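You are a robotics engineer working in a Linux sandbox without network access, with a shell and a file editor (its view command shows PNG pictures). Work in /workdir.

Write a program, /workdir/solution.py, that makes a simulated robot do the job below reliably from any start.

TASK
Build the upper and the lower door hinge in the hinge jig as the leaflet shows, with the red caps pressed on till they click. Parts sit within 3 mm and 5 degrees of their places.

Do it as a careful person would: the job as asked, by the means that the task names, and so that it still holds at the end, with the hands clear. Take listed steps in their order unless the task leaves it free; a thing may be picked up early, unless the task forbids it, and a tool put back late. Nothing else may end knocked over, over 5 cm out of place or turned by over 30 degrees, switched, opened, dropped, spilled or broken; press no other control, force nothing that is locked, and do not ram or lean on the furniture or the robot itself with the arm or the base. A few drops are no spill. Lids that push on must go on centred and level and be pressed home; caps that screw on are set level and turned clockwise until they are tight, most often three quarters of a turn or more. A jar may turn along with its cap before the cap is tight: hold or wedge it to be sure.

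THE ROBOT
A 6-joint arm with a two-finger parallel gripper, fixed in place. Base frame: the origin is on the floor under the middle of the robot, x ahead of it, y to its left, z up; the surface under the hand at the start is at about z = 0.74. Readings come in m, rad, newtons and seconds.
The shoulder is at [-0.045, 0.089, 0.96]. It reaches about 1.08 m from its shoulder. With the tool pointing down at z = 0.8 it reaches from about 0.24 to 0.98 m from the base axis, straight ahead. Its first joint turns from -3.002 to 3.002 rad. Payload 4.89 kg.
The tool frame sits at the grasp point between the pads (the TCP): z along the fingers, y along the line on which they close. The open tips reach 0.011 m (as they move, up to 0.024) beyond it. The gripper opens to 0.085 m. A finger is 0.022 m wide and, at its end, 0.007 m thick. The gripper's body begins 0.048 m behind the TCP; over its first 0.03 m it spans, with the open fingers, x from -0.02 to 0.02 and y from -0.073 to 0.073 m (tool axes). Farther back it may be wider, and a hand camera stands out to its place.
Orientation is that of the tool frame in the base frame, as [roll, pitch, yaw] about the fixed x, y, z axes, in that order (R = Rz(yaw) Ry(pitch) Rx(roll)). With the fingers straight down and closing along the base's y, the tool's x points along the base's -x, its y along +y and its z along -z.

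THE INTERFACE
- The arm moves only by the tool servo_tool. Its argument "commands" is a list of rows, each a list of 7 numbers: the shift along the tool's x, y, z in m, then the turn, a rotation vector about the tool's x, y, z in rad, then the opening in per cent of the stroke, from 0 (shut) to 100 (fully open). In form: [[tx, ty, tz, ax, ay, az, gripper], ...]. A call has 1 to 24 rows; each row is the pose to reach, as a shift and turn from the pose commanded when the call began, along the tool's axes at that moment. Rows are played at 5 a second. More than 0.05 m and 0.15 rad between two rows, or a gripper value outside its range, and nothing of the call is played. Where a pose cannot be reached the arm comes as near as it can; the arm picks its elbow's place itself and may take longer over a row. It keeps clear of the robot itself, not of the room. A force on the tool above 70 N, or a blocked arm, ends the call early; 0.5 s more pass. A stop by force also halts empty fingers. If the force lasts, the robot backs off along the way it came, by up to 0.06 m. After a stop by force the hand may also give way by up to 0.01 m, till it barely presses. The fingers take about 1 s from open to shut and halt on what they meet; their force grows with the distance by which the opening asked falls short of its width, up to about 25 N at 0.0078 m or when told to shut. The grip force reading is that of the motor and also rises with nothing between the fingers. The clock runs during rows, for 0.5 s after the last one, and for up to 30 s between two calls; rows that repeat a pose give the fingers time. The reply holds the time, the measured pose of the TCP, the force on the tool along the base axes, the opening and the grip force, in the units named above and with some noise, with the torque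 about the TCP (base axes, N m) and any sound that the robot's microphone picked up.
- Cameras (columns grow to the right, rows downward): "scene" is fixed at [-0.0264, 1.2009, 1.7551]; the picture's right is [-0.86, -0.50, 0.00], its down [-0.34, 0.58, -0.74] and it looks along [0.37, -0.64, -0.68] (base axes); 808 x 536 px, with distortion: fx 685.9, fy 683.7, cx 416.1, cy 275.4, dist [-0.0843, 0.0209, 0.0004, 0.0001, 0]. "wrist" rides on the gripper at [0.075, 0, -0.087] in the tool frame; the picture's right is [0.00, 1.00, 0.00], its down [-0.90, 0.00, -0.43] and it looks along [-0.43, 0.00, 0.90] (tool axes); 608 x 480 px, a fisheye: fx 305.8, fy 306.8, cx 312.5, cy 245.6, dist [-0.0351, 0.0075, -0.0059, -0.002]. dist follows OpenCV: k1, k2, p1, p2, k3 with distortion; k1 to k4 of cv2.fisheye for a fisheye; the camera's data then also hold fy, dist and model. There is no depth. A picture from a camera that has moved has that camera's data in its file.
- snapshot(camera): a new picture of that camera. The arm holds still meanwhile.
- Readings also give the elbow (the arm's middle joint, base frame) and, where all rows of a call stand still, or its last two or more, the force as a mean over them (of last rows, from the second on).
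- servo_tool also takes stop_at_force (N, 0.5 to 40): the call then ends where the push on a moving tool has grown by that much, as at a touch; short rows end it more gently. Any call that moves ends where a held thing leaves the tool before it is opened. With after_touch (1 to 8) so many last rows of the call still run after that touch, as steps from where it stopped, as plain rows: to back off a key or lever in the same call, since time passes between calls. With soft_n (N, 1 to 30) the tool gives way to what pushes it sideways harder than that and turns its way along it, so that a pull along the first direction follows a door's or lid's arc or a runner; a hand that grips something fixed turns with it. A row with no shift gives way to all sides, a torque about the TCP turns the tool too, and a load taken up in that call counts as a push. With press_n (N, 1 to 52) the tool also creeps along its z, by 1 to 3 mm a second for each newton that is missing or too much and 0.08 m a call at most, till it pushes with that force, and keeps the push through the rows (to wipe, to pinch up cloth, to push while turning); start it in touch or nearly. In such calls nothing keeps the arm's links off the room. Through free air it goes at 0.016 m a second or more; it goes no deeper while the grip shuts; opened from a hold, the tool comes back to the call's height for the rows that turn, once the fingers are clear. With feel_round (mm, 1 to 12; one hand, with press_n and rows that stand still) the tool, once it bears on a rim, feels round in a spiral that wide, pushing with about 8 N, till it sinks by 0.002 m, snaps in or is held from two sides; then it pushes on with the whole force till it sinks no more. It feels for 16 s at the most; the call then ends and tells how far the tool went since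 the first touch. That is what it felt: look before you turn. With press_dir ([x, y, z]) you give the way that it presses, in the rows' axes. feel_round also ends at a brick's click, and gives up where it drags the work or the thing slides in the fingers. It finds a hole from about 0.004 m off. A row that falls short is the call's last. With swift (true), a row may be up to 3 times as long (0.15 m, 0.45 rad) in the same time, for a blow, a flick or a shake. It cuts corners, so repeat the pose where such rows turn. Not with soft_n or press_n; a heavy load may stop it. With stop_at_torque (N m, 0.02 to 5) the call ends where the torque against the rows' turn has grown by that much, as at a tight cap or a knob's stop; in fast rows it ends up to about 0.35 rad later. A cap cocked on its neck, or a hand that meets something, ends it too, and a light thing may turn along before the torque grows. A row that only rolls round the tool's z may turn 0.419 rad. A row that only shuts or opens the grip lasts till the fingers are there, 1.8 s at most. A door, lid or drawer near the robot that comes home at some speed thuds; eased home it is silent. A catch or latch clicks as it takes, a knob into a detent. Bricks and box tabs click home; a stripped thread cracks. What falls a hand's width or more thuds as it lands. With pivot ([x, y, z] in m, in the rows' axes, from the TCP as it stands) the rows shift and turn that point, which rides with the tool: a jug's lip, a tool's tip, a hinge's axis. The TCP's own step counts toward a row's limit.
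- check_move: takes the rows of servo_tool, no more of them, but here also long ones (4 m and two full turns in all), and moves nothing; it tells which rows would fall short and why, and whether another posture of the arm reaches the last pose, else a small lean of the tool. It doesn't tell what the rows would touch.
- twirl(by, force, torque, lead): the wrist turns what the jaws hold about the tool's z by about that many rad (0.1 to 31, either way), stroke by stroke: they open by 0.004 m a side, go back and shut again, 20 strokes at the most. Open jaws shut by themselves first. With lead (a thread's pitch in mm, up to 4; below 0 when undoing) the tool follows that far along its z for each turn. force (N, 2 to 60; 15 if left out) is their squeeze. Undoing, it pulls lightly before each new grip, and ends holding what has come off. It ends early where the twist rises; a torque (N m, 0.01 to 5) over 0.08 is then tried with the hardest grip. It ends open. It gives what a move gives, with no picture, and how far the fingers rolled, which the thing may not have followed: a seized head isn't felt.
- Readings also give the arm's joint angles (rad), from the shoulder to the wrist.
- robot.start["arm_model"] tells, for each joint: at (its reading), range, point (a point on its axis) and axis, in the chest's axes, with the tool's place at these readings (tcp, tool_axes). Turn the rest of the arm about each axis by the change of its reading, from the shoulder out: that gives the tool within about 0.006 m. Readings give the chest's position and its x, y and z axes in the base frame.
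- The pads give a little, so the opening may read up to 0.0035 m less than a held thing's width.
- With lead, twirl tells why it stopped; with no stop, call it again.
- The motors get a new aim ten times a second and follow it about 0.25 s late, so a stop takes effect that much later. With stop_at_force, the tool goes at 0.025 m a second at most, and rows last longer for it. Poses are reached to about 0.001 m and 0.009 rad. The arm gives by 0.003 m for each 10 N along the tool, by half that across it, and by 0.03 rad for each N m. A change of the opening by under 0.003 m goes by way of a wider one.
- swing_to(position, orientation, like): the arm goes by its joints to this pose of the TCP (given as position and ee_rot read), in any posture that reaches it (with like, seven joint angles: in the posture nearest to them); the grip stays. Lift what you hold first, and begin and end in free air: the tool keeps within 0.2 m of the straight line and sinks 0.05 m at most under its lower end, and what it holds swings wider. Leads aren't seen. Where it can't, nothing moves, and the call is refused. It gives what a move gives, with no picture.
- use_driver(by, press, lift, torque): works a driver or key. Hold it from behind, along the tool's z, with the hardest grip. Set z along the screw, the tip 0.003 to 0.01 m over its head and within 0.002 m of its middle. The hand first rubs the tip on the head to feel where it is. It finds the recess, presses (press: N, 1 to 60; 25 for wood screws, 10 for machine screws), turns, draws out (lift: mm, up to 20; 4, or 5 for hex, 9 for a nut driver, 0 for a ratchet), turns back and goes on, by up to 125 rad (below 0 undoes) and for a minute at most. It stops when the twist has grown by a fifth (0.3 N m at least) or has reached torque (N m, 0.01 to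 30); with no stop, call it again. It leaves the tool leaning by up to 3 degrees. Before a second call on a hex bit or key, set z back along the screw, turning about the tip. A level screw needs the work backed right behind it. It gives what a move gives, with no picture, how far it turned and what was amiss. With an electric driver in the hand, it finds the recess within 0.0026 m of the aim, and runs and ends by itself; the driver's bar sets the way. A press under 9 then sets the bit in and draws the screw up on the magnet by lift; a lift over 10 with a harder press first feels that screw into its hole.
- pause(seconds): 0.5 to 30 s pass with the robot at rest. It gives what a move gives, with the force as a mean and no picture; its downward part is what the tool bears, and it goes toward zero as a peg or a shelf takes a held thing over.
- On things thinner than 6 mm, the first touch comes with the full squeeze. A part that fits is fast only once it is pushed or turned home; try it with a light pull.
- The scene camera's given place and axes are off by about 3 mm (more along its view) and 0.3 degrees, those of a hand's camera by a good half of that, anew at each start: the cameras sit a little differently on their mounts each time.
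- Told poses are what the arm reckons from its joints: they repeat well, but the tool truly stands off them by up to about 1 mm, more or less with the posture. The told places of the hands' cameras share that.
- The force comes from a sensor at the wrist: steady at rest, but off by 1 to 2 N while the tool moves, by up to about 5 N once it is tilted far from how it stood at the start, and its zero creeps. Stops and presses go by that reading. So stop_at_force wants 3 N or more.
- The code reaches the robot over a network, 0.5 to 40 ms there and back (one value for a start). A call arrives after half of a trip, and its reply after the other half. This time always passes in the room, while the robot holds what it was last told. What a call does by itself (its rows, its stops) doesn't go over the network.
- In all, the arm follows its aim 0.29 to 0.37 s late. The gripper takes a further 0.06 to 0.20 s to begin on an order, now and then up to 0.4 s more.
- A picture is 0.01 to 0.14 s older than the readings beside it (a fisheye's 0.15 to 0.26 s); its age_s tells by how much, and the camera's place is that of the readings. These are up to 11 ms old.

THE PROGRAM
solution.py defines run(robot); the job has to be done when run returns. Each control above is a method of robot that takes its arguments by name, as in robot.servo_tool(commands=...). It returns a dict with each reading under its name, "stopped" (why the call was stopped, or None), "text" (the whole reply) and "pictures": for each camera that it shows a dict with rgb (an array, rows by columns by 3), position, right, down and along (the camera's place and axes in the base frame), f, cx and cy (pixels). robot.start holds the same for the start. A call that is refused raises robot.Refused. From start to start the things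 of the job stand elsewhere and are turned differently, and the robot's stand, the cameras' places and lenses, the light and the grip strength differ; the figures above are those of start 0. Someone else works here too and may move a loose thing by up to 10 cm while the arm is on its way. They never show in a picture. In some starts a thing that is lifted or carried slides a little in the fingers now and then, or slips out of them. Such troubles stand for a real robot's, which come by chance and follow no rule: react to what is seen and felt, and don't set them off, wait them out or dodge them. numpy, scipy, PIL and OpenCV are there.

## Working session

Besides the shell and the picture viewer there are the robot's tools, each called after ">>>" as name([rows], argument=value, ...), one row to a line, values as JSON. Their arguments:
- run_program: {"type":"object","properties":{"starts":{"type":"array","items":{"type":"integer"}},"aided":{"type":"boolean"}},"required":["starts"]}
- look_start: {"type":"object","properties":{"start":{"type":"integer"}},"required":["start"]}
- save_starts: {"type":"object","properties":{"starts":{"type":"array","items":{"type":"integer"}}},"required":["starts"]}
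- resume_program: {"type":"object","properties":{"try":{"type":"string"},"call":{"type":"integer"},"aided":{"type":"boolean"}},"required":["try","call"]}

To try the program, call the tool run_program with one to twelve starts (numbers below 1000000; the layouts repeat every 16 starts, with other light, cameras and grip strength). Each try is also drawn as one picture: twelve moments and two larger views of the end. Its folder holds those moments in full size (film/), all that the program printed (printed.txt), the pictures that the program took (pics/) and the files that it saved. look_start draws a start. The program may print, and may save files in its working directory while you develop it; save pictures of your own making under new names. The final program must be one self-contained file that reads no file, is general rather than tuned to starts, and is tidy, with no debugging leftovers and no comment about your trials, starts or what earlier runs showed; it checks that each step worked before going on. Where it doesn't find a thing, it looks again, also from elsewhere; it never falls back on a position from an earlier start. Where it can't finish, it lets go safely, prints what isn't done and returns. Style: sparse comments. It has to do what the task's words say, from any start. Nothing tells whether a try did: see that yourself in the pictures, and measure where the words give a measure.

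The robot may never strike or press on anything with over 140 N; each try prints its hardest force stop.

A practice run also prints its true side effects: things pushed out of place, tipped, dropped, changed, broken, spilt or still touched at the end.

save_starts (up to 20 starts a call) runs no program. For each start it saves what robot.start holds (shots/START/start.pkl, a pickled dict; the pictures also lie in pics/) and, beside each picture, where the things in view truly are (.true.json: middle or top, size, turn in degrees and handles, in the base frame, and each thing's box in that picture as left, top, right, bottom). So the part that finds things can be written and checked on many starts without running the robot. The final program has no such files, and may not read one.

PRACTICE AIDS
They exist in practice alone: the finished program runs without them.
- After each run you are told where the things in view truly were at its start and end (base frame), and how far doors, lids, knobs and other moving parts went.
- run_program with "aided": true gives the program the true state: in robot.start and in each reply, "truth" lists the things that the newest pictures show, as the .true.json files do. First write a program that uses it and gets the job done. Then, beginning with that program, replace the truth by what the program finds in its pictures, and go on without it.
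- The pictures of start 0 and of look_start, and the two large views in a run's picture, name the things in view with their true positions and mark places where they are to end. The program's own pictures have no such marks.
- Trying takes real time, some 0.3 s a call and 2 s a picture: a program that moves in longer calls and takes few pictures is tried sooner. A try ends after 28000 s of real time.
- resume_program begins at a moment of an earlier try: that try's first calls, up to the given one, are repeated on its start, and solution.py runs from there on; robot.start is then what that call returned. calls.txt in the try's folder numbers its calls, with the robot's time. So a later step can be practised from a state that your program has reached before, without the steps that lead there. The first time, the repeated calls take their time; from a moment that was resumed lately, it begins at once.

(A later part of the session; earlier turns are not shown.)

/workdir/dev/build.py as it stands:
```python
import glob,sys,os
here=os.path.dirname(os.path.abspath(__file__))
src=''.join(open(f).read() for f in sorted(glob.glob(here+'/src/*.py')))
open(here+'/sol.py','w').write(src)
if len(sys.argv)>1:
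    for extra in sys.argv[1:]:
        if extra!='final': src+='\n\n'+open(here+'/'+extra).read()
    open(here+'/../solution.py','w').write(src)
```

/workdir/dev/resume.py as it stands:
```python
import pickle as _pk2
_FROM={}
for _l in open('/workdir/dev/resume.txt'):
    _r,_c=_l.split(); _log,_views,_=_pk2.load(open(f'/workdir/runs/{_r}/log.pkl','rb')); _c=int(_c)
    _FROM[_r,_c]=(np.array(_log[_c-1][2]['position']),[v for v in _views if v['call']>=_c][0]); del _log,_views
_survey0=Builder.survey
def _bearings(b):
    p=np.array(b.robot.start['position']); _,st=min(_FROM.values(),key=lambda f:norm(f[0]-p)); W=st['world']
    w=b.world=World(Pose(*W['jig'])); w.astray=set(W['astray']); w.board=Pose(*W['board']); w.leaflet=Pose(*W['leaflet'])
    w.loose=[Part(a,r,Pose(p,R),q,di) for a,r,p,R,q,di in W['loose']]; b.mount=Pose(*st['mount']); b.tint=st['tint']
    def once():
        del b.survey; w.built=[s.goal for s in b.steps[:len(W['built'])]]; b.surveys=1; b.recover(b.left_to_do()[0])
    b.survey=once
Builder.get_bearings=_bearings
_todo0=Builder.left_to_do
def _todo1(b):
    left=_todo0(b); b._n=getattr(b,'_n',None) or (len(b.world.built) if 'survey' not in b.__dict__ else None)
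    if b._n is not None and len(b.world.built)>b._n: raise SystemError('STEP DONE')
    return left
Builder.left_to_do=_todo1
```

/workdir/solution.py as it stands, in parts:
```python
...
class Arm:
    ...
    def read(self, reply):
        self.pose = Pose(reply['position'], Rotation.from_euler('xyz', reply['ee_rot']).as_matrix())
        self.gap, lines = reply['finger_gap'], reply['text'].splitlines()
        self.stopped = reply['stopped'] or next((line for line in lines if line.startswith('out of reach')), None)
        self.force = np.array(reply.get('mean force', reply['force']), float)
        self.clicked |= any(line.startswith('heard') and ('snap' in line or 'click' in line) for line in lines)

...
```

```bash
cd /workdir/dev; cat src/g_plan.py
```

```text
# ---------------------------------------------------------------- keeping clear

CARRY_HEIGHT = 0.105
MOST_LEAN = np.radians(61)
DETOURS = ((0, 0), (0.02, 0), (0, 0.06), (0.04, 0), (0.04, 0.08), (0.04, 0.16), (0.1, 0.08), (0.1, 0.25), (0.2, 0.1))
CAMERA_PARTS = (Box(52, 102, -24, 24, -125, -70), Box(30, 95, -16, 16, -150, -110), Box(-68, -30, -22, 22, -160, -100))


@functools.lru_cache(None)
def hand_cloud(millimetres):
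    """Balls (tool frame) that outline the hand at an opening: x, y, z and radius."""
    points = [bar_points(link, 4 if link[3] == 11 else 8 if link[3] < 20 else 13) for link in hand_links(millimetres * MM)]
    points += [edge[0] for box in CAMERA_PARTS for edge in box.edges(8 * MM)] + [box.hull for box in CAMERA_PARTS]
    points = np.vstack(points)
    wrist = [(0, 0, z, 0.045) for z in np.arange(-0.15, -0.29, -0.03)]
    return np.vstack([np.column_stack([points, np.zeros(len(points))]), wrist])


def body_cloud(tool, opening, load=None):
    """The balls of hand, arm and load (base frame); None where the arm does not reach."""
    joints = skeleton(tool)
    if joints is None:
        return None
    hand = hand_cloud(round(opening / MM))
    if load is not None:
        points = load.pose(load.shape.points[::5])
        hand = np.vstack([hand, np.column_stack([points, np.zeros(len(points))])])
    links = np.vstack([np.linspace(a, b, n) for a, b, n in zip(joints, joints[1:], (10, 4, 4))])
    return np.vstack([np.column_stack([tool(hand[:, :3]), hand[:, 3]]), np.column_stack([links, np.full(len(links), 0.065)])])


def underside(tool, opening, load=None):
    """The height of the lowest point of hand and load, allowing for a hinge half that swings down."""
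    cloud, sag = body_cloud(tool, opening, load), 0.015 * (load is not None and load.kind not in ROUND)
    return tool.p[2] - 0.06 if cloud is None else (cloud[:, 2] - cloud[:, 3]).min() - sag


def column(cloud):
    """The room that the balls take up on their way down."""
    return np.vstack([cloud + (0, 0, height, 0) for height in (0, 0.01, 0.022, 0.04, 0.07)])


def clearance(cloud, things, beyond=0.03):
    """The least distance between the balls and the things, or beyond if that is less."""
    for shape, pose in things:
        local = (cloud[:, :3] - pose.p) @ pose.R
        near = np.maximum(shape.low - local, local - shape.high).max(1) - cloud[:, 3] < beyond
        if near.any():
            beyond = min(beyond, (shape.distance(local[near]) - cloud[near, 3]).min())
    return beyond


def shy_things(world, without=None):
    """What the hand should give room. It may come close to the firm things."""
    things = [(ROOM, world.jig)] + [(part.shape, part.pose) for part in world.loose if part is not without]
    if world.board is not None:
        things += [(PEGS, world.board)]
    if world.leaflet is not None:
        things += [(LEAFLET_BULK, world.leaflet @ LEAFLET_SLOPE)]
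    return things


def room_for(world, tool, opening, load=None, enough=0.012):
    """How far hand, arm and load keep from everything; below 0 also where the arm does not reach."""
    cloud = body_cloud(tool, opening, load)
    if cloud is None:
        return -1
    return min((cloud[:, 2] - cloud[:, 3]).min() - world.bench, clearance(cloud, world.firm_things() + shy_things(world), enough))


def route(world, start, end, opening, load=None, height=CARRY_HEIGHT):
    """Poses that lead up, over and down to the end by the first way that keeps well clear, else by the least tight one."""
    if norm(end.p - start.p) < (0.05 if load else 0.16):
        if all(room_for(world, pose, opening, load) > 0.006 for pose in spaced(start, end, 0.02, 0.1, True)[:-1]):
            return spaced(start, end, 0.04, 0.135, True)
    best, least = None, np.inf
    for aside, (extra, pull) in itertools.product((0, 0.12, -0.12), DETOURS):
        corners = [pose.raised(max(0, world.bench + height + extra - underside(pose, opening, load))) for pose in (start, end)]
        if pull or aside:
            a, b = (posture(corner) + (aside, 0, 0, 0, 0, 0) for corner in corners)
            a[1] = b[1] = max(min(a[1], b[1]) - pull, 0.38)
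            corners[1:1] = pose_at(a), pose_at(b)
        over = [pose for a, b in zip(corners, corners[1:]) for pose in spaced(a, b, 0.045, 0.135, True)]
        tightness = 0 if skeleton(over[-1]) is not None else np.inf
        for pose in over[:-1]:
            if tightness < least:
                room = room_for(world, pose, opening, load)
                tightness += ramp(room, 0.012, 0.002) if room > MM else np.inf
        if tightness < least:
            up = spaced(start, corners[0], 0.04, 0.135, False) + corners[:1] if corners[0].p[2] > start.p[2] + MM else []
            down = corners[-1:] + spaced(corners[-1], end, 0.04, 0.135, False) if corners[-1].p[2] > end.p[2] + MM else []
            best, least = up + over + down, tightness
        if not least:
            break
    return best


def porch(world, start, end, opening, load, height):
    """A free pose beside the jig by way of which a load passes over as little of the work as may be, or None."""
    def exposure(pose):
        legs = [np.linspace(a(load.middle), b(load.middle), 25) for a, b in ((start, pose), (pose, end))]
        beside = [FITTINGS.distance(world.jig.inv()(leg) * (1, 1, 0) + Z * MM) - load.shape.radius for leg in legs]
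        return sum(norm(leg[-1] - leg[0]) * (1 + 5 * ramp(room, 0.035, 0.01).mean()) for leg, room in zip(legs, beside))

    low = end.raised(world.bench + height - underside(end, opening, load))
    poses = [low.moved(way * distance) for way in Tube.spokes(16) for distance in (0.09, 0.12, 0.15)]
    for pose in sorted((pose for pose in poses if world.off_jig(pose(load.middle)) > 0.01), key=exposure)[:12]:
        if all(room_for(world, pose.raised(up), opening, load) >= 0.012 for up in (0, 0.04, 0.08)):
            return pose
    return None


def viewpoint(world, target, offset, yaw):
    """A free tool pose, turned as nearly as may be to the yaw, that has the target at an offset in its frame."""
    outward = np.cross((target - BASE_AXIS) * (1, 1, 0), Z)
    options = itertools.product((0, 0.25, 0.5, 0.75), np.radians(np.arange(-180, 180, 20)), (0, 0.05, 0.1))
    for lean, swing, back in sorted(options, key=lambda option: 3 * option[0] + abs(option[1]) / 2 + 10 * option[2]):
        R = turn(outward / norm(outward) * lean) @ looking_down(yaw + swing)
        tool = Pose(target - R @ (np.array(offset) + Z * back), R)
        if room_for(world, tool, STROKE, enough=0.02) >= 0.02:
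            return tool
    return None


# ---------------------------------------------------------------- grasps

def holds(kind):
    """Where pads can bear: closing direction, width, the ends of the line they bear on, and a cost (mm, part frame)."""
    if kind in ROUND:
        length = round(SHAPES[kind].high[2] / MM)
        by_the_ends = [(Z, length, np.array([-6, y, length / 2]), np.array([6, y, length / 2]), 1 + abs(y) / 20) for y in (0, -7, 7)]
        return {'pin': [(Y, 10, Z * z, Z * (z + 22), (48 - z) / 60) for z in (48, 36, 24, 12)] + by_the_ends,
                'bush': [(Y, 14, Z * 5.5, Z * 16, 0), (Y, 24, Z * 0, Z * 4, 0)] + by_the_ends,
                'washer': [(Y, 26, Z * 0, Z * 4, 0)], 'cap': [(Y, 22, Z * 2.5, Z * 13, 0)] + by_the_ends}[kind]
    _, arm, plate = SHAPES[kind].solids
    half, length, height = round(plate.hi[0] / MM), (plate.lo[1] + plate.hi[1]) / 2 / MM, round(plate.hi[2] / MM)
    at, behind, ridge = Y * length, Y * (length + 4), Z * arm.hi[2] / MM
    balanced = [(X, 14, Y * 33 + ridge - Z * 8, Y * 33 + ridge + Z * 2, -0.3)] if kind.startswith('long') else []
    return (balanced + [(X, 2 * half, behind + Z * 18, behind + Z * height, 0), (X, 2 * half, at + Z * 2, at + Z * 24, 0.3),
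                        (Y, 8, at + ridge + Z * 4, at + Z * height, 0.7), (Z, height, at + (-11, 0, height / 2), at + (11, 0, height / 2), 0.5)]
            + [(Y, 8, at + (x, 0, 8), at + (x, 0, height - 8), 0.9) for x in (4 - half, half - 4)])


class Grasp:
    """How the tool stands in the part's frame while it holds the part at a point."""

    def __init__(self, tool, width, point, cost):
        self.tool, self.width, self.point, self.cost = tool, width, point, cost


def pad_place(kind, R, width, line, floors):
    """Where the TCP lets the pads cover most of a line, clear of floors and other faces. On round parts they reach past it."""
    shape, (past, margin) = SHAPES[kind], (2.3 * MM, 0.55 * MM) if kind in ROUND else (0, 2.4 * MM)
    tip = tip_reach(width)
    middle = line.mean(0)
    places = middle - lattice((0, -4, 4, -7, 7), [0], tip / MM - np.arange(-2, 13, 0.5)) @ R.T
    face = np.vstack([lattice(np.linspace(-11, 11, 7), [side * ((width / 2 + margin) / MM + 0.15)], tip / MM - np.array([0, 3, 7, 12, 20, 30]))
                      for side in (-1, 1)])
    corners = lattice([-11, 11], np.array([-1, 1]) * (width / MM / 2 + 11), [tip / MM]) @ R.T
    for up, level in floors:
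        places = places[places @ up + (corners @ up).min() > level + 0.9 * MM]
    for lift in [Z * 0] + [up @ R * (1, 0, 1) * height for up, _ in floors for height in (0.01, 0.022) if kind not in ROUND]:
        places = places[shape.distance(places[:, None] + (face + lift) @ R.T).min(1, initial=1) > margin]
    if not len(places):
        return None, 0
    length = norm(line[-1] - line[0])
    aside = np.cross(R[:, 1], line[-1] - line[0]) * past / length
    inside = np.array([(line + side - places[:, None]) @ R for side in (aside, -aside)])
    covered = ((abs(inside[..., 0]) < 9 * MM + past) & (inside[..., 2] < tip)).all(0).mean(1) * length
    best = np.argmax(covered - 0.1 * abs((middle - places) @ R[:, 0]) + 0.01 * (places @ R[:, 2]))
    return places[best], covered[best]


@functools.lru_cache(None)
def grasps(kind, rest, next_rest, ledge, hollow=0):
    """The grasps, cheapest first, that take a part from one way of resting, over a hollow, to another, beside a ledge."""
    found = []
    floors = [(pose.R[2], height - pose.p[2]) for pose, height in ((lie(kind, rest), -hollow), (lie(kind, next_rest), ledge))]
    for (closing, width, a, b, cost), sign in itertools.product(holds(kind), (1, -1)):
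        if max(abs(closing @ up) for up, _ in floors) > (0.4 if rest in RESTS[kind] else 0.62) or sign < 0 and Part(kind, rest, ORIGIN).spins:
            continue
        down = np.cross(closing, np.cross(closing, floors[0][0]))
        for lean in np.radians(np.arange(-60, 61, 7.5)):
            ahead = turn(closing * lean) @ down / norm(down)
            leans = np.arccos(np.clip([-ahead @ up for up, _ in floors], -1, 1))
            if leans.max() > MOST_LEAN:
                continue
            R = np.column_stack([np.cross(sign * closing, ahead), sign * closing, ahead])
            line = np.linspace(a, b, 21) * MM
            place, covered = pad_place(kind, R, width * MM, line, floors)
            if covered > 2.4 * MM:
                weak = 1 - min(covered, 0.01) / 0.01
                found.append(Grasp(Pose(place, R), width * MM, line.mean(0), cost + 0.7 * weak + leans.sum() * (0.3 + leans.max()) + 0.2 * bool(lean)))
    return sorted(found, key=lambda grasp: grasp.cost)


def headroom(part, grasp, tool):
    """How far the tool has to rise from a grasp for its fingertips to be over the part."""
    tips = tool(lattice([-11, 11], [0], [tip_reach(grasp.width) / MM]))[:, 2].min()
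    return max(part.top - tips, 0)


class Stance:
    """A tool pose for a grasp, with the opening of the fingers while they come or go."""

    def __init__(self, part, tool, opening, cost):
        self.part, self.tool, self.opening, self.cost = part, tool, opening, cost


def in_reach(tool):
    return skeleton(tool) is not None and skeleton(tool.raised(CARRY_HEIGHT + 0.02)) is not None


def best_stance(world, choices, grasp, price=None, without=None, bound=np.inf):
    """Among some poses of a part, each with its cost, the one at which the grasp is cheapest and has most room."""
    def cost_of(part):
        tool = part.pose @ grasp.tool
        failures = sum(norm(tool.p - old.p) < 0.012 and (abs(np.diag(tool.R.T @ old.R)) > 0.95).all() for old in world.shunned)
        return choices[part] + 1.5 * failures + (price(tool) if price else 0)

    firm, shy, best = world.firm_things(), shy_things(world, without), None
    for cost, part in sorted(((cost_of(part), part) for part in choices), key=lambda option: option[0]):
        tool = part.pose @ grasp.tool
        if cost >= bound:
            break
        for spare, tight in ((0.014, 0), (0.009, 0.15), (0.005, 0.5)) if in_reach(tool) else ():
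            opening = min(grasp.width + spare, STROKE)
            coming = column(body_cloud(tool, opening))
            swept = np.vstack([body_cloud(tool, grasp.width + MM), coming])
            if (swept[:, 2] - swept[:, 3]).min() < world.bench + 0.5 * MM:
                continue
            room = clearance(swept, shy, 0.012)
            total = cost + tight + ramp(room, 0.012, 0.002) ** 2
            close = firm + [(part.shape, part.pose)]
            if room < 1.5 * MM or total >= bound or clearance(swept, close, 0.002) < 0.3 * MM:
                continue
            grazing = 1.0 * any(clearance(coming + (*way, 0), close, MM) < 0 for way in Tube.spokes(4) * 1.8 * MM)
            if total + grazing < bound:
                best, bound = Stance(part, tool, opening, total + grazing), total + grazing
            if room >= 0.012 and not grazing:
                break
    return best


def turns_of(part, always=False):
    """The part at each turn about the vertical that makes no difference to it, at no cost."""
    angles = np.radians(np.arange(0, 360, 15)) if part.spins or always else [0]
    return {part.at(part.pose.turned(Z * angle, part.middle)): 0 for angle in angles}


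def tipped(targets, rest):
    """Set-downs that are over a quarter turn from a way of resting, tipped back a little: the part drops the rest of the way."""
    tips = {}
    for part, cost in targets.items():
        start, end = (-lie(part.kind, way).R[2] for way in (rest, part.rest))
        angle = np.arccos(np.clip(start @ end, -1, 1))
        if 1.72 < angle < 2.1:
            short = angle - (1.25 if (part.kind, part.rest) == ('bush', UPRIGHT) else 1.62)
            back = turn(np.cross(end, start) / norm(np.cross(end, start)) * short)
            part = Part(part.kind, tuple(back @ end), part.pose @ Pose(R=back.T)).set_on(part.bottom)
        tips[part] = cost
    return tips


class Plan:
    def __init__(self, grasp, pick, place, into_jig):
        self.grasp, self.pick, self.place, self.into_jig = grasp, pick, place, into_jig
        self.cost = grasp.cost + pick.cost + place.cost


def plan_move(world, part, targets, ledge, into_jig, bound):
    """The cheapest way to take a part to one of some target poses."""
    front, best, picks = looking_down(world.front), None, turns_of(part)
    hollow = 0.004 * (part.bottom > world.floor(part.middle) + 0.005)
    for grasp in grasps(part.kind, part.rest, next(iter(targets)).rest, ledge, hollow):
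        if grasp.cost + min(targets.values()) >= bound:
            break
        if not best_stance(world, picks, grasp, without=part, bound=bound - grasp.cost):
            continue
        place = best_stance(world, targets, grasp, lambda tool: 0.1 * norm(rotvec(tool.R @ front.T)), part, bound - grasp.cost)
        pick = place and best_stance(world, picks, grasp, lambda tool: 0.06 * abs(posture(tool) - posture(place.tool))[5],
                                     part, bound - grasp.cost - place.cost)
        if pick:
            best = Plan(grasp, pick, place, into_jig)
            bound = best.cost
    return best


def free_spot(world):
    """A place on the bench, in easy reach, with as much room round it as there is."""
    spots = world.jig(lattice(np.arange(-400, 450, 25), np.arange(-260, 100, 25), [0]))
    others = [world.jig(JIG.points[::20])] + [other.middle[None] for other in world.loose]
    others += [] if world.board is None else [world.board(BOARD.points)]
    room = norm(spots[:, None, :2] - np.vstack(others)[:, :2]).min(1)
    x, y, _ = spots[np.argmax(np.minimum(room, 0.14) - 0.3 * np.maximum(abs(norm((spots - BASE_AXIS)[:, :2]) - 0.56) - 0.08, 0)
                              - 0.02 * norm(spots - world.jig.p))]
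    return Pose((x, y, world.bench))


def set_downs(world, goal, ledge):
    """For one, two and three further moves: the ways to lay a part on a free spot, with the cost from there to its goal."""
    spot, onward = free_spot(world), [turns_of(goal)]
    lies = {rest: list(turns_of(laid(goal.kind, rest, spot), True)) for rest in RESTS[goal.kind] if rest != ON_RIM}
    for moves in range(3):
        costs = {rest: {} for rest in lies}
        for rest, targets in itertools.product(lies, onward):
            targets = tipped(targets, rest) if moves else targets
            for grasp in grasps(goal.kind, rest, next(iter(targets)).rest, 0 if moves else ledge):
                if len(costs[rest]) > 15 and grasp.cost + min(targets.values()) + 0.7 > np.median(list(costs[rest].values())):
                    break
                reached = [in_reach(part.pose @ grasp.tool) for part in lies[rest]]
                easy = list(itertools.compress(lies[rest], np.roll(reached, 1) & reached & np.roll(reached, -1)))
                pick = easy and best_stance(world, dict.fromkeys(easy[::6], 0), grasp)
                place = pick and best_stance(world, targets, grasp)
                for part in easy if place else ():
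                    costs[rest][part] = min(costs[rest].get(part, np.inf), Plan(grasp, pick, place, False).cost + 0.7)
        onward = [targets for targets in costs.values() if targets]
        yield onward


def plan_transfer(world, part, goal, ledge, due=True):
    """The next move of a part: into the jig, or, where that is awkward or not yet due, to a free spot to take it anew."""
    best = plan_move(world, part, turns_of(goal), ledge, True, np.inf) if due and not part.leans else None
    if best and best.cost < 1.2:
        return best
    others = copy.copy(world)
    others.loose = [other for other in world.loose if other is not part]
    for ways in set_downs(others, goal, ledge):
        for targets in sorted(ways, key=lambda targets: min(targets.values())):
            best = plan_move(world, part, tipped(targets, part.rest), 0, False, best.cost if best else np.inf) or best
        if best and best.pick.cost < 1:
            break
    return best


def ways_out(part, things):
    """The shifts that a part has room for, those that leave it the most room first."""
    points = part.pose(part.shape.points[::3]) + Z * 0.002
    room = lambda shift: np.min([shape.distance(pose.inv()(points + shift)) for shape, pose in things], 0)
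    ways = [way for way in Tube.spokes(16) * 0.03 if all(room(way * t).min() > min(room(0).min(), 0) - MM for t in (0.2, 0.5, 1))]
    return sorted(ways, key=lambda way: -np.minimum(room(way), 0.04).mean())


def pushes(part, way):
    """Tool poses that have the shut fingertips just behind a part."""
    for height, quarter in itertools.product(np.arange(part.bottom + 0.003, part.top - 0.004, 0.003), (1, 3, 0, 2)):
        over = Pose((*part.middle[:2], height + tip_reach(0)), looking_down(np.arctan2(way[1], way[0]) + quarter * np.pi / 2))
        cloud = body_cloud(over, 0)
        for back in np.arange(0.4, 3, 0.13) if cloud is not None else ():
            if clearance(column(cloud - (*way * back, 0)), [(part.shape, part.pose)]) > 0.003:
                yield over.moved(-way * back)
                break


def drags(part, way):
    """Tool poses that have the shut fingertips on top of a part, towards its leading side."""
    top = np.array([*part.middle[:2], part.top]) + way / 6
    for lean, yaw in itertools.product((0, 0.3, -0.3, 0.55, -0.55), np.radians(np.arange(0, 360, 15))):
        R = looking_down(yaw, lean)
        yield Pose(top - R @ (-0.011 * np.sign(lean), 0, tip_reach(0)), R)


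def plan_shove(world, part):
    """Where the shut fingertips start, the shift by which they move a part to more room, and whether they drag it; or None."""
    things = world.firm_things() + shy_things(world, part)
    for drag, way in itertools.product((False, True) if part.kind in ROUND else (False,), ways_out(part, things)):
        for tool in filter(in_reach, (drags if drag else pushes)(part, way)):
            cloud = column(body_cloud(tool, 0))
            if all(clearance(cloud + (*way * t, 0), things, 0.003) > 0.0015 for t in np.linspace(0, 1, 5)):
                return tool, way, drag
    return None
```

```bash
cd /workdir/dev; cat src/b_hand.py; cat spy.py; cat resume.txt
```

```text
# ---------------------------------------------------------------- the hand and the arm

STROKE = 85 * MM
LEAN_OF_CAMERA = np.arcsin(0.431)
MOUNT = Pose((0.075, 0, -0.087), turn(-Y * LEAN_OF_CAMERA) @ turn(Z * np.pi / 2))
BASE_AXIS = np.array([0.06, 0.0, 0.96])
UPPER_ARM, FOREARM, SIDESTEP, WRIST, HAND = 0.425, 0.392, 0.134, 0.1, 0.242


def tip_reach(gap):
    return 10.9 * MM + np.sqrt(0.0575 ** 2 - (gap / 2 - 5.65 * MM) ** 2) - 0.044


def pads(gap):
    tip, half = tip_reach(gap) / MM, gap / 2 / MM
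    return Shape(*(Box(-11, 11, s * half, s * (half + 6.7), tip - 37.5, tip) for s in (-1, 1)))


def hand_links(gap):
    """The gripper as bars in the tool's y-z plane: two ends, half thickness, half width (mm)."""
    tip, half = tip_reach(gap) / MM, gap / 2 / MM
    knuckle = np.array([half + 7.55, tip - 44.5])
    swing = np.arctan2(37, 44) - np.arcsin((knuckle[0] - 13.2) / 57.5)
    crank = np.array([30.6, -83.6]) + 31.7 * np.array([np.cos(swing - 0.12), np.sin(swing - 0.12)])
    heel = knuckle + (18, -6.5)
    bars = [((half + 3.35, tip - 37.5), (half + 3.35, tip), 3.35, 11),
            ((half + 9, tip - 37.5), (half + 9, tip - 9), 4, 8),
            (knuckle + (0, 6), heel + (4, 2), 8, 8),
            ((13.2, -77.6), knuckle + 6 * (knuckle - (13.2, -77.6)) / 57.5, 6.5, 19.5),
            (crank - (0, 6), heel + 6 * (heel - crank) / norm(heel - crank), 6.5, 14),
            ((30.6, -83.6), crank, 9, 14),
            ((28, -140), (28, -74), 13, 31)]
    links = [(np.array(a) * (s, 1), np.array(b) * (s, 1), t, w) for s in (-1, 1) for a, b, t, w in bars]
    return links + [(np.array([0, -140.0]), np.array([0, -65.0]), 16, 37.5)]


def bar_points(link, spacing):
    a, b, thick, wide = link
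    along = (b - a) / norm(b - a)
    counts = [int(length / spacing) + 2 for length in (2 * wide, norm(b - a), 2 * thick)]
    t = np.stack(np.meshgrid(*(np.linspace(0, 1, n) for n in counts)), -1).reshape(-1, 3)
    t = t[((t == 0) | (t == 1)).any(1)]
    yz = a + t[:, 1:2] * (b - a) + (2 * t[:, 2:] - 1) * thick * np.array([along[1], -along[0]])
    return np.column_stack([(2 * t[:, 0] - 1) * wide, yz]) * MM


def looking_down(yaw, lean=0.0):
    return turn(Z * yaw) @ np.diag([-1.0, 1, -1]) @ turn(Y * lean)


def posture(pose):
    """A tool pose as base turn, reach, height and three wrist angles. The joints can follow a straight line of these."""
    wrist = pose.p - HAND * pose.R[:, 2] - BASE_AXIS
    base = np.arctan2(wrist[1], wrist[0]) - np.arcsin(min(1, SIDESTEP / norm(wrist[:2])))
    back = turn(-Z * base)
    angles = Rotation.from_matrix(back @ pose.R @ looking_down(0)).as_euler('YXZ')
    return np.array([base, (back @ (pose.p - BASE_AXIS))[0], pose.p[2], *angles])


def pose_at(q):
    R = Rotation.from_euler('YXZ', q[3:]).as_matrix() @ looking_down(0)
    around = turn(Z * q[0])
    return Pose(BASE_AXIS + around @ (q[1], SIDESTEP + HAND * R[1, 2], q[2] - BASE_AXIS[2]), around @ R)


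def skeleton(pose):
    """The elbow, the two ends of the forearm's cross link and the wrist point; None where the arm does not reach."""
    base, _, _, pitch, swing, roll = posture(pose)
    around = turn(Z * base)
    wrist = around.T @ (pose.p - HAND * pose.R[:, 2] - BASE_AXIS)
    joint = wrist - WRIST * np.array([np.cos(pitch), 0, -np.sin(pitch)])
    bend = np.arccos(np.clip((joint[0] ** 2 + joint[2] ** 2 - UPPER_ARM ** 2 - FOREARM ** 2) / (2 * UPPER_ARM * FOREARM), -1, 1))
    lift = np.arctan2(joint[0], joint[2]) - np.arctan2(FOREARM * np.sin(bend), UPPER_ARM + FOREARM * np.cos(bend))
    in_range = 0.25 < bend < 2.72 and abs(roll) < 2.98 and -0.97 < swing < 1.15 and -0.6 < lift + bend - pitch < 3.4
    off_body = (np.interp(lift, (0.25, 0.55, 0.95), (-1.84, -1.89, -2.23)) < base < 2.9 and lift > (-0.1 if base > 1.4 else -0.38)
                and joint[0] > 0.12 and norm((pose.p - BASE_AXIS)[:2]) > 0.24)
    if not (in_range and off_body):
        return None
    elbow = UPPER_ARM * np.array([np.sin(lift), 0, np.cos(lift)])
    return np.array([elbow, joint * (1, 0, 1), joint, wrist]) @ around.T + BASE_AXIS


def spaced(start, end, step, angle, curved):
    """Poses from start to end, at most a step and an angle apart; curved ones swing round the base."""
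    if curved:
        a, b = posture(start), posture(end)
        at = lambda t: pose_at(a + t * (b - a))
    else:
        twist = rotvec(end.R @ start.R.T)
        at = lambda t: Pose(start.p + t * (end.p - start.p), turn(t * twist) @ start.R)
    probes = [at(t) for t in np.linspace(0, 1, 7)]
    need = max(max(norm(b.p - a.p) / step, norm(rotvec(b.R @ a.R.T)) / angle) for a, b in zip(probes, probes[1:]))
    return [at(t) for t in np.linspace(0, 1, int(6 * need) + 2)[1:]]


class Arm:
    """Moves the tool. The servo's rows start from the commanded pose, so that one is tracked as the aim."""

    def __init__(self, robot):
        self.robot, self.clicked = robot, False
        self.read(robot.start)
        self.aim, self.opening = self.pose, min(self.gap, STROKE)

    def read(self, reply):
        self.pose = Pose(reply['position'], Rotation.from_euler('xyz', reply['ee_rot']).as_matrix())
        self.gap, lines = reply['finger_gap'], reply['text'].splitlines()
        self.stopped = reply['stopped'] or next((line for line in lines if line.startswith('out of reach')), None)
        self.force = np.array(reply.get('mean force', reply['force']), float)
        self.clicked |= any(line.startswith('heard') and ('snap' in line or 'click' in line) for line in lines)

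    @property
    def downward(self):
        return list(map(float, -Z @ self.aim.R))

    def follow(self, poses, opening=None, rest=1, **options):
        """Plays the poses; tells whether nothing stopped the arm."""
        self.opening = self.opening if opening is None else float(np.clip(opening, 0, STROKE))
        poses = list(poses) + [poses[-1]] * rest
        while poses:
            count = len(poses) if len(poses) <= 21 else min(21, len(poses) - rest - 2)
            batch, poses = poses[:count], poses[count:]
            steps = [self.aim.inv() @ pose for pose in batch]
            rows = [[*map(float, s.p), *map(float, rotvec(s.R)), 100 * self.opening / STROKE] for s in steps]
            self.read(self.robot.servo_tool(commands=rows, **options))
            start, self.aim = self.aim, batch[-1]
            if self.stopped or 'press_n' in options:
                way = self.aim.p - start.p
                self.aim = Pose(start.p + way * (way @ (self.pose.p - start.p)) / (way @ way + 1e-12), self.aim.R)
            error = np.r_[self.pose.p - self.aim.p, rotvec(self.pose.R @ self.aim.R.T)]
            if 'press_n' in options or norm(error[:3]) > 3 * MM + 0.5 * MM * norm(self.force) or norm(error[3:]) > 0.03:
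                self.aim = self.pose
            elif not (poses or options or self.stopped) and norm(self.force) < 3:
                self.aim = nudged(self.aim, error / 2)
            if self.stopped:
                return False
        return True

    def move(self, target, opening=None, step=0.04, **options):
        return self.follow(spaced(self.aim, target, step, 0.13, False), opening, **options)

    def shift(self, by, opening=None, **options):
        return self.move(self.aim.moved(by), opening, **options)

    def grip(self, opening):
        return self.follow([self.aim], opening, rest=2)

    def settle(self, target, point, tolerance):
        """Takes up what is left between where a point of the tool is and where it should be."""
        if norm(self.pose(point) - target(point)) > tolerance:
            self.aim = self.pose
            self.move(target)
import pickle as _pk, time as _tm, traceback as _tb
_LOG=[]; _T=[0.0]; _N=[0]; _VIEWS=[]
def _ps(P): return f'({P.p[0]*1e3:.1f},{P.p[1]*1e3:.1f},{P.p[2]*1e3:.1f}) y{np.degrees(P.yaw):.1f} t{np.degrees(np.arccos(np.clip(P.R[2,2],-1,1))):.1f}'
def _rn(p): return 'L' if p.leans else RESTS[p.kind].index(p.rest)
def _f(a):
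    if isinstance(a,Part): return f'{a.kind}/{_rn(a)} {_ps(Pose(a.middle,a.pose.R))} q{a.quality:.2f}'
    if isinstance(a,Pose): return _ps(a)
    if isinstance(a,Plan): return f"plan c{a.cost:.2f} w{a.grasp.width*1e3:.0f} pick {_ps(a.pick.tool)} o{a.pick.opening*1e3:.0f} {'jig' if a.into_jig else 'SPOT'} {_ps(a.place.tool)}"
    if isinstance(a,(list,tuple)): return '['+', '.join(_f(x) for x in a if not isinstance(x,View))+']'
    if isinstance(a,(float,np.floating)): return f'{a:.4f}'
    return str(a)
def _say(*a): print(f'[{_N[0]:3d} {_T[0]:5.0f}s]',*a)
class _Spy:
    def __init__(s,r): s._r=r; s.start=r.start; s.Refused=r.Refused
    def __getattr__(s,n):
        def call(**k):
            if _tm.process_time()>1300: raise SystemError('CPU LIMIT')
            try: r=getattr(s._r,n)(**k)
            except s.Refused as e: _say('REFUSED',n,e); raise
            _N[0]+=1; _T[0]=r.get('t',_T[0])
            _LOG.append((n,k,{**r,'pictures':{c:{a:b for a,b in p.items() if a!='rgb'} for c,p in r.get('pictures',{}).items()}}))
            if r.get('stopped') and 'as much as was asked' not in r['stopped']: _say('   STOP',r['stopped'][:110],r['position'],r['force'])
            for l in r['text'].splitlines():
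                if l.startswith('heard'): _say('   HEARD',l)
            return r
        return call
def _wrap(cls,name,show):
    fn=getattr(cls,name) if cls else globals()[name]
    def w(*a,**k):
        t=_tm.process_time()
        try: r=fn(*a,**k)
        except Trouble as e:
            if not getattr(e,'said',0): _say('TROUBLE in',name,e); e.said=1
            raise
        m=show(a,r)
        if m is not None: _say(name,m,f'<{_tm.process_time()-t:.1f}s>' if _tm.process_time()-t>2 else '')
        return r
    setattr(cls,name,w) if cls else globals().__setitem__(name,w)
def _keep(a,r):
    b=a[0]; w=b.world
    _VIEWS.append(dict(call=_N[0],cam='wrist' if r.fisheye else 'scene',tool=(b.arm.pose.p,b.arm.pose.R),gap=b.arm.gap,mount=(b.mount.p,b.mount.R),tint=b.tint,by=_tb.extract_stack()[-3].name,
        load=b.load and (b.load.kind,b.load.pose.p,b.load.pose.R,b.grasp.point),
        world=w and dict(astray=set(w.astray),**{k:getattr(w,k) and (getattr(w,k).p,getattr(w,k).R) for k in('jig','board','leaflet')},**{k:[(p.kind,p.rest,p.pose.p,p.pose.R,p.quality,p.doubt) for p in getattr(w,k)] for k in('loose','built')})))
_wrap(Builder,'picture',_keep)
for _n in ('find_jig','find_board','find_leaflet'): _wrap(None,_n,lambda a,r:_f(r))
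_wrap(None,'calibrate',lambda a,r:f'{_ps(r[0])} {((MOUNT.inv()@r[1]).p*1e3).round(1)} {(rotvec((MOUNT.inv()@r[1]).R)*1e3).round(1)} q{r[2]:.2f}')
def _truth(): return [t for n,k,r in _LOG[::-1] if n=='snapshot' for t in [r.get('truth',[])]][0]
_KIND={'hinge pin':'pin','flanged bush':'bush','nylon washer':'washer','red locking cap':'cap'}
def _err(kind,pose):
    """true minus believed middle (base, mm), true tilt minus believed, yaw"""
    m=pose(SHAPES[kind].middle); T=[t for t in _truth() if _KIND.get(t['name'],t['name'].replace('hinge ',''))==kind]
    if not T: return ''
    t=min(T,key=lambda t:norm(t['centre']-m))
    return f" ERR {((t['centre']-m)*1e3).round(1)} tilt {t['tilt']-np.degrees(np.arccos(np.clip(pose.R[2,2],-1,1))):.0f}"+('' if kind in ROUND else f" yaw {np.degrees(wrap(np.radians(t['yaw'])-pose.yaw)):.0f}")
_wrap(Builder,'survey',lambda a,r:' '.join(f"{p.kind.replace(' ','')[:7]}/{_rn(p)}" for p in sorted(a[0].world.loose,key=lambda p:p.kind)))
_wrap(Builder,'seek',lambda a,r:_f(r[0])+_err(r[0].kind,r[0].pose))
_wrap(Builder,'take',lambda a,r:f'{_f(a[2])} gap {a[0].arm.gap*1e3:.1f}')
_ml=Builder.measure_load
def _ml2(b,m):
    p=b.as_gripped.pose; r=_ml(b,m); pt=b.grasp.point
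    _say('in hand',((b.load.pose(pt)-p(pt))*1e3).round(1),f'{np.degrees(rotvec(b.load.pose.R@p.R.T)[1]):.1f}deg q1'+_err(b.load.kind,b.arm.pose@b.load.pose)); return r
Builder.measure_load=_ml2
_wrap(Builder,'lower',lambda a,r:f'short {r*1e3:.1f} off {((a[0].arm.pose.p-a[1].p)*1e3).round(1)[:2]} f{a[0].arm.force}')
_wrap(None,'find_in_jig',lambda a,r:f'{a[2].name.replace(" of the "," ")[:-6]}: '+('None' if r is None else f'{((r.pose.p-a[2].goal.pose.p)*1e3).round(1)} {"seated" if is_seated(r,a[2].goal) else "OFF"}')+_err(a[2].goal.kind,a[2].goal.pose))
for _n in ('travel','insert','confirm_load','aim_load','get_bearings'): _wrap(Builder,_n,lambda a,r:None)
_wrap(Builder,'press_cap',lambda a,r:r)
_wrap(Builder,'work_on',lambda a,r:f'=== DONE {a[1].name}' if a[1].goal in a[0].world.built else 'NOT YET')
_wrap(Builder,'recover',lambda a,r:f'=== DONE {a[1].name}' if a[1].goal in a[0].world.built else 'RECOVERED')
_wrap(Builder,'inspect',lambda a,r:f'perched {bool(a[1].perched)}')
_wrap(Builder,'make_room',lambda a,r:r)
_wrap(None,'plan_shove',lambda a,r:_f(r))
_wrap(Builder,'look_round',lambda a,r:' '.join(_f(p) for p in a[0].world.loose if norm((p.middle-a[1])[:2])<.2 and (p.fallen or p.kind in a[0].world.astray)))
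_wrap(None,'porch',lambda a,r:None if r else 'NO PORCH')
_wrap(None,'plan_transfer',lambda a,r:None if r else 'NO PLAN')
_run=run
def run(robot):
    try: _run(_Spy(robot))
    except Exception: print(_tb.format_exc())
    finally:
        _say('cpu',round(_tm.process_time()),'rss',__import__('resource').getrusage(0).ru_maxrss//1024)
        _pk.dump((_LOG,_VIEWS,{**robot.start,'pictures':{c:{a:b for a,b in p.items() if a!='rgb'} for c,p in robot.start['pictures'].items()}}),open('log.pkl','wb'))
        print('\n'*3+' '*3000)
010_start76 224
010_start68 86
010_start76 314
```

```bash
cd /workdir/dev; python lg.py 025_start164 240 275 2>&1 | cut -c1-220 | head -60; echo; python lg.py 025_start168 350 380 2>&1 | cut -c1-220 | head -40; cat chaos.py | head -60
```

```text
240 t481 rows3  [629.  254.8 833.3] [ 1.798e+02 -1.000e-01  1.800e+02] f [0.2, 0.2, 0.4] gap 38.4  
241 t482 rows4  [628.9 254.8 867.4] [ 1.798e+02 -1.000e-01  1.800e+02] f [-0.4, -0.2, -0.2] gap 38.4  
242 snap work_on | pin [630 255 791] y-177 t0; flanged bush [630 255 788] y68 t0; flanged bush [630 255 806] y-119 t180; long bracket [655 254 780] y-90 t0; long leaf [630 230 802] y-179 t0
243 t489 rows14  [622.5 697.7 860.1] [ 1.799e+02 -1.000e-01 -1.043e+02] f [-0.1, 0.2, 0.1] gap 84.8  
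244 snap look_at | nylon washer [675 669 761] y-89 t0
245 t494 rows10  [673.7 617.2 816.3] [ 1.799e+02 -1.000e-01 -1.641e+02] f [-0.7, 0.8, 0.1] gap 40.0  
246 snap take | nylon washer [675 669 761] y-89 t0; nylon washer [675 617 761] y-89 t0; red locking cap [750 623 758] y109 t0; peg board [675 591 753] y-89 t0
247 t495 rows2  [674.4 617.3 808.4] [ 1.799e+02 -1.000e-01 -1.646e+02] f [-0.4, 0.3, 0.8] gap 40.0  
248 t497 rows2 {'stop_at_force': 6} [674.6 617.5 781.2] [ 1.799e+02 -1.000e-01 -1.646e+02] f [0.5, -0.1, 0.3] gap 40.0  
249 t499 rows3  [674.8 617.4 781.4] [-1.796e+02 -1.000e-01 -1.646e+02] f [0.5, -0.2, 0.2] gap 25.2  
250 t500 rows4  [674.6 617.6 814.9] [-1.796e+02 -1.000e-01 -1.646e+02] f [-0.5, 0.5, -0.1] gap 25.2  
251 t502 rows5  [629.7 539.5 841.6] [-179.9    0.3 -179.9] f [-0.3, 0.7, -0.4] gap 25.2  
252 t505 rows10  [630.3 389.5 866.2] [ 180.     0.  -179.8] f [-0.8, 0.3, -0.1] gap 44.8  thud
253 t506 rows2  [630.5 389.2 896.1] [ 180.     0.  -179.8] f [-0.3, -0.6, -0.7] gap 44.8  
254 t508 rows3  [630.5 389.2 896. ] [ 180.     0.  -179.8] f [-0.4, 0.0, -0.8] gap 0.0  
255 t510 rows11  [660.1 266.9 904.6] [179.8   0.  111.3] f [0.3, -0.2, 0.0] gap 85.3  
256 snap look_at | pin [630 255 791] y-177 t0; flanged bush [630 255 788] y68 t0; flanged bush [630 255 806] y-119 t180; long bracket [655 254 780] y-90 t0; long leaf [630 230 802] y-179 t0
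257 t515 rows20  [660.9 348.8 904.5] [ 1.799e+02 -1.000e-01 -1.113e+02] f [-0.4, -0.6, -0.4] gap 85.3  
258 snap look_at | short bracket [645 390 780] y-90 t0; short leaf [630 375 802] y-180 t0; pin [630 390 791] y-72 t0; flanged bush [630 390 788] y-21 t0; flanged bush [630 390 806] y-90 t180; nylon washer [642 426 756] y
259 t520 rows16  [580.1 393.8 902.2] [-180.    -0.2   -5.3] f [-0.2, 0.1, 0.3] gap 85.3  
260 snap look_at | short bracket [645 390 780] y-90 t0; short leaf [630 375 802] y-180 t0; pin [630 390 791] y-72 t0; flanged bush [630 390 788] y-21 t0; flanged bush [630 390 806] y-90 t180; nylon washer [642 426 756] y
261 t524 rows16  [648.5 435.7 901.4] [ 179.8   -0.2 -111.1] f [-0.2, -0.6, -0.1] gap 85.3  
262 snap look_at | short bracket [645 390 780] y-90 t0; short leaf [630 375 802] y-180 t0; pin [630 390 791] y-72 t0; flanged bush [630 390 788] y-21 t0; flanged bush [630 390 806] y-90 t180; nylon washer [642 426 756] y
263 t527 rows5  [729.3 462.  856.5] [ 179.8   -0.2 -111.1] f [-0.3, -1.3, 0.3] gap 85.3  
264 snap look_at | 
265 t539 rows6  [642.3 351.2 903.9] [-1.799e+02  1.000e-01 -8.840e+01] f [0.4, 0.1, -0.4] gap 85.3  
266 snap look_at | short bracket [645 390 780] y-90 t0; short leaf [630 375 802] y-180 t0; pin [630 390 791] y-72 t0; flanged bush [630 390 788] y-21 t0; flanged bush [630 390 806] y-90 t180; nylon washer [642 426 756] y
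267 t544 rows20  [675.7 276.4 904.4] [1.797e+02 1.000e-01 1.342e+02] f [-0.1, 0.3, 0.5] gap 85.3  
268 snap look_at | pin [630 255 791] y-177 t0; flanged bush [630 255 788] y68 t0; flanged bush [630 255 806] y-119 t180; long bracket [655 254 780] y-90 t0; long leaf [630 230 802] y-179 t0
269 t546 rows7  [763.5 426.4 901.5] [1.797e+02 1.000e-01 1.342e+02] f [-0.2, -1.0, 0.2] gap 85.3  
270 snap look_at | 
271 t551 rows19  [737.6 511.4 901.4] [-180.    -0.2  -99.6] f [0.3, -0.5, 0.1] gap 85.3  
272 snap look_at | 
273 t555 rows9  [547.7 428.7 856.4] [-1.799e+02 -1.000e-01 -4.820e+01] f [1.3, 1.0, 0.0] gap 85.3  
274 snap look_at | 
275 t560 rows9  [572.8 490.5 856.6] [1.799e+02 1.000e-01 3.400e+00] f [-0.7, -0.2, -1.0] gap 85.3  

350 t735 rows2  [770.3 361.7 809.4] [-1.80e+02  1.00e-01 -1.65e+02] f [-0.4, 0.6, -0.3] gap 39.6  
351 t736 rows2 {'stop_at_force': 6} [770.4 361.8 782.2] [-1.80e+02  1.00e-01 -1.65e+02] f [-1.3, 0.3, 0.1] gap 39.6  
352 t738 rows3  [770.5 361.7 782.3] [ 179.6    0.  -165. ] f [-1.0, 0.4, -0.3] gap 25.2  
353 t740 rows4  [770.7 361.8 816.3] [ 179.6    0.  -165. ] f [-1.0, 0.7, -0.9] gap 25.2  
354 t743 rows13  [731.4 140.3 868.4] [-179.9   -0.2 -179.9] f [-1.0, 0.4, -0.4] gap 24.8  
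355 snap measure_load | short bracket [745 140 780] y-90 t0; short leaf [731 125 802] y-180 t0; pin [730 140 791] y16 t0; flanged bush [730 140 788] y148 t0; flanged bush [730 140 806] y-108 t180; nylon washer [731 140 8
356 t744 rows2  [730.3 139.9 854.7] [-179.9   -0.2 -179.9] f [-0.9, 0.6, -0.1] gap 24.8  
357 t747 rows13 {'stop_at_force': 5} [730.7 140.  837.4] [-179.9   -0.2 -179.9] f [-0.7, 0.5, 0.4] gap 24.8 stopped in row 12: the force on the tool changed b 
358 t749 rows3  [730.7 140.  837.4] [-179.9   -0.2 -179.9] f [-1.0, 0.3, -0.4] gap 40.0  
359 t750 rows4  [730.9 140.  868.2] [-179.9   -0.2 -179.9] f [-0.9, 0.7, -0.8] gap 40.0  
360 snap work_on | short bracket [745 140 780] y-90 t0; short leaf [731 125 802] y-180 t0; pin [730 140 791] y16 t0; flanged bush [730 140 788] y148 t0; flanged bush [730 140 806] y-108 t180; nylon washer [730 140 816] y
361 t756 rows12  [792.9 505.8 861.7] [-179.7    0.  -150. ] f [-0.8, 0.2, -0.5] gap 84.8  
362 snap look_at | 
363 t760 rows5  [770.6 413.5 817.2] [ 179.8    0.4 -150. ] f [-0.9, 0.2, -0.4] gap 40.4  
364 snap take | nylon washer [770 413 761] y-90 t0; peg board [770 335 753] y-90 t0
365 t761 rows2  [770.8 413.5 808.6] [-179.7   -0.2 -150. ] f [-0.6, 0.4, 0.2] gap 40.4  
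366 t763 rows2 {'stop_at_force': 6} [770.1 413.1 782.2] [ 1.798e+02 -1.000e-01 -1.500e+02] f [-0.8, 0.1, -0.2] gap 40.4  
367 t765 rows3  [770.2 413.1 782.3] [ 1.798e+02 -1.000e-01 -1.500e+02] f [-0.8, 0.0, 0.3] gap 25.6  
368 t766 rows4  [770.4 413.2 815.2] [ 1.798e+02 -1.000e-01 -1.500e+02] f [-1.2, 0.4, -0.8] gap 25.6  
369 t770 rows17  [617.9  51.5 814.8] [-180.     0.3  179.8] f [-1.0, 0.6, -0.3] gap 25.6  
370 t773 rows10  [729.6   5.9 867.9] [-179.9    0.2  179.8] f [-1.2, 0.5, -0.2] gap 46.0  thud
371 t774 rows2  [729.4   5.8 898.1] [-179.9    0.2  179.8] f [-1.1, 0.8, -0.3] gap 46.0  
372 t776 rows3  [729.4   5.9 898.1] [-179.9    0.2  179.8] f [-1.0, 0.6, -0.4] gap 0.0  
373 t779 rows11  [761.5  98.5 905.2] [ 179.9   -0.2 -111.5] f [-0.8, 0.1, -0.3] gap 85.2  
374 snap look_at | short bracket [745 140 780] y-90 t0; short leaf [731 125 802] y-180 t0; pin [730 140 791] y16 t0; flanged bush [730 140 788] y148 t0; flanged bush [730 140 806] y-108 t180; nylon washer [730 140 816] y
375 t784 rows20  [760.8  16.7 905.3] [-180.    -0.2  111.3] f [-0.6, 0.6, -0.1] gap 85.2  
376 snap look_at | pin [730   5 791] y-9 t0; flanged bush [730   5 788] y-178 t0; flanged bush [731   5 806] y-127 t180; nylon washer [692  17 756] y134 t180; long bracket [756   5 780] y-90 t0; long leaf [731 -20 802] y
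377 t786 rows4  [748.2 -41.  902.1] [-180.    -0.2  111.3] f [-1.0, 0.3, -0.2] gap 85.2  
378 snap look_at | pin [730   5 791] y-9 t0; flanged bush [730   5 788] y-178 t0; flanged bush [731   5 806] y-127 t180; long bracket [756   5 780] y-90 t0; long leaf [731 -20 802] y179 t0
379 t790 rows19  [756.8  48.  902.3] [-179.8   -0.2 -122.7] f [-1.1, 0.0, -0.2] gap 85.2  
380 snap look_at | pin [730   5 791] y-9 t0; flanged bush [730   5 788] y-178 t0; flanged bush [731   5 806] y-127 t180; nylon washer [692  17 756] y134 t180; long bracket [756   5 780] y-90 t0; long leaf [731 -20 802] y
_CH={'rng':None,'seen':set()}
_P_DROP=0.3; _BIAS=1.5
_travel0=Builder.travel
def _travel1(b,target,opening=None):
    if _CH['rng'] is None: _CH['rng']=np.random.default_rng(int(np.asarray(b.robot.start['pictures']['scene']['rgb'],np.int64).sum()))
    rng=_CH['rng']; step=b.left_to_do()[0] if b.steps and b.left_to_do() else None
    if b.load is None or step in _CH['seen'] or b.world.off_jig(target.p)>0.02: return _travel0(b,target,opening)
    _CH['seen'].add(step)
    if rng.random()>_P_DROP: return _travel0(b,target,opening)
    follow=b.arm.follow
    def bad(path,opening=None,**k):
        del b.arm.follow
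        n=max(1,len(path)-1-int(rng.random()**_BIAS*min(len(path),12))); arm=b.arm; gap=arm.gap
        head=list(path[:n+3]); tail=head[-8:]; head=head[:-8]
        if head: follow(head)
        rows=[[*map(float,s.p),*map(float,rotvec(s.R)),100*(0 if i<len(tail)-4 else gap+.02)/STROKE] for i,s in enumerate(arm.aim.inv()@p for p in tail+tail[-1:]*2)]
        arm.read(b.robot.servo_tool(commands=rows)); arm.aim=arm.pose
        _say('CHAOS drop',b.load.kind,'near jig xy',(b.world.jig.inv()(path[n].p)*1e3).round())
        arm.shift(Z*.03,gap+.02); arm.grip(0)
        if arm.gap>gap-.003: _say('CHAOS still held')
    b.arm.follow=bad
    return _travel0(b,target,opening)
Builder.travel=_travel1
```

```bash
cd /workdir/dev; printf '025_start164 262\n025_start168 372\n' > resume.txt; python build.py spy.py resume.py; python -c "import ast;ast.parse(open('/workdir/solution.py').read())"; cat /workdir/runs/025_start164/calls.txt | sed -n 258,264p | cut -c1-200
```

```text
258 515.1 s snapshot
259 519.5 s servo_tool
260 519.6 s snapshot
261 523.5 s servo_tool
262 523.5 s snapshot
263 527.2 s servo_tool
264 527.2 s snapshot
```

>>> resume_program(try="025_start164", call=262, aided=true)

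```text
start 164: the program crashed; ended at 524 s after 0 calls; force stops 0; side effects: none; picture: runs/026_start164/film.png
truly, at the start (base frame, m): hinge pin middle [0.541, 0.422, 0.777], turned 46.0 degrees; short hinge bracket middle [0.543, 0.017, 0.76], turned 103.0 degrees; short hinge leaf middle [0.772, 0.302, 0.758], turned 48.0 degrees; flanged bush middle [0.602, 0.698, 0.758], turned 143.0 degrees; flanged bush middle [0.611, 0.564, 0.758], turned -89.0 degrees; nylon washer middle [0.675, 0.669, 0.761], turned -89.0 degrees; hinge pin middle [0.673, 0.749, 0.777], turned -57.0 degrees; long hinge bracket middle [0.55, -0.117, 0.76], turned 95.0 degrees; long hinge leaf middle [0.471, 0.278, 0.758], turned -38.0 degrees; flanged bush middle [0.473, 0.511, 0.748], turned 21.0 degrees; flanged bush middle [0.611, 0.513, 0.758], turned -89.0 degrees; nylon washer middle [0.675, 0.617, 0.761], turned -89.0 degrees; red locking cap middle [0.75, 0.623, 0.758], turned 109.0 degrees; red locking cap middle [0.515, 0.582, 0.748], turned -49.0 degrees
truly, at the end (base frame, m): hinge pin middle [0.63, 0.255, 0.791], turned -177.0 degrees; short hinge bracket middle [0.645, 0.39, 0.78], turned -90.0 degrees; short hinge leaf middle [0.63, 0.375, 0.802], turned -180.0 degrees; flanged bush middle [0.63, 0.255, 0.806], turned -119.0 degrees; nylon washer middle [0.675, 0.669, 0.761], turned -89.0 degrees; hinge pin middle [0.63, 0.39, 0.791], turned -72.0 degrees; long hinge bracket middle [0.655, 0.254, 0.78], turned -90.0 degrees; long hinge leaf middle [0.63, 0.23, 0.802], turned -179.0 degrees; flanged bush middle [0.63, 0.39, 0.806], turned -90.0 degrees; nylon washer middle [0.642, 0.426, 0.756], turned 152.0 degrees; red locking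 cap middle [0.75, 0.623, 0.758], turned 109.0 degrees; red locking cap middle [0.515, 0.582, 0.748], turned -49.0 degrees; peg board middle [0.675, 0.591, 0.753], turned -89.0 degrees; leaflet middle [0.946, 0.242, 0.873], turned -97.0 degrees
Traceback (most recent call last):
  File "solution.py", line 2084, in <module>
    _FROM[_r,_c]=(np.array(_log[_c-1][2]['position']),[v for v in _views if v['call']>=_c][0]); del _log,_views
                           ~~~~~~~~~~~~~^^^^^^^^^^^^
KeyError: 'position'
```

```bash
cd /workdir/dev; printf '025_start164 261\n025_start168 372\n' > resume.txt; python build.py spy.py resume.py; python -c "import runpy; runpy.run_path('/workdir/solution.py'); print('ok')"
```

```text
ok
```

>>> resume_program(try="025_start164", call=261, aided=true)

```text
start 164: the program ran to its end; ended at 605 s after 36 calls; force stops 0; side effects: none; picture: runs/027_start164/film.png
truly, at the start (base frame, m): hinge pin middle [0.541, 0.422, 0.777], turned 46.0 degrees; short hinge bracket middle [0.543, 0.017, 0.76], turned 103.0 degrees; short hinge leaf middle [0.772, 0.302, 0.758], turned 48.0 degrees; flanged bush middle [0.602, 0.698, 0.758], turned 143.0 degrees; flanged bush middle [0.611, 0.564, 0.758], turned -89.0 degrees; nylon washer middle [0.675, 0.669, 0.761], turned -89.0 degrees; hinge pin middle [0.673, 0.749, 0.777], turned -57.0 degrees; long hinge bracket middle [0.55, -0.117, 0.76], turned 95.0 degrees; long hinge leaf middle [0.471, 0.278, 0.758], turned -38.0 degrees; flanged bush middle [0.473, 0.511, 0.748], turned 21.0 degrees; flanged bush middle [0.611, 0.513, 0.758], turned -89.0 degrees; nylon washer middle [0.675, 0.617, 0.761], turned -89.0 degrees; red locking cap middle [0.75, 0.623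, 0.758], turned 109.0 degrees; red locking cap middle [0.515, 0.582, 0.748], turned -49.0 degrees
truly, at the end (base frame, m): hinge pin middle [0.63, 0.255, 0.791], turned -177.0 degrees; short hinge bracket middle [0.645, 0.39, 0.78], turned -90.0 degrees; short hinge leaf middle [0.63, 0.375, 0.802], turned -180.0 degrees; flanged bush middle [0.63, 0.255, 0.806], turned -119.0 degrees; nylon washer middle [0.675, 0.669, 0.761], turned -89.0 degrees; hinge pin middle [0.63, 0.39, 0.791], turned -72.0 degrees; long hinge bracket middle [0.655, 0.254, 0.78], turned -90.0 degrees; long hinge leaf middle [0.63, 0.23, 0.802], turned -179.0 degrees; nylon washer middle [0.629, 0.39, 0.816], turned 54.0 degrees; red locking cap middle [0.75, 0.623, 0.758], turned 109.0 degrees; red locking cap middle [0.515, 0.582, 0.748], turned -49.0 degrees; peg board middle [0.675, 0.591, 0.753], turned -89.0 degrees; leaflet middle [0.946, 0.242, 0.873], turned -97.0 degrees
```

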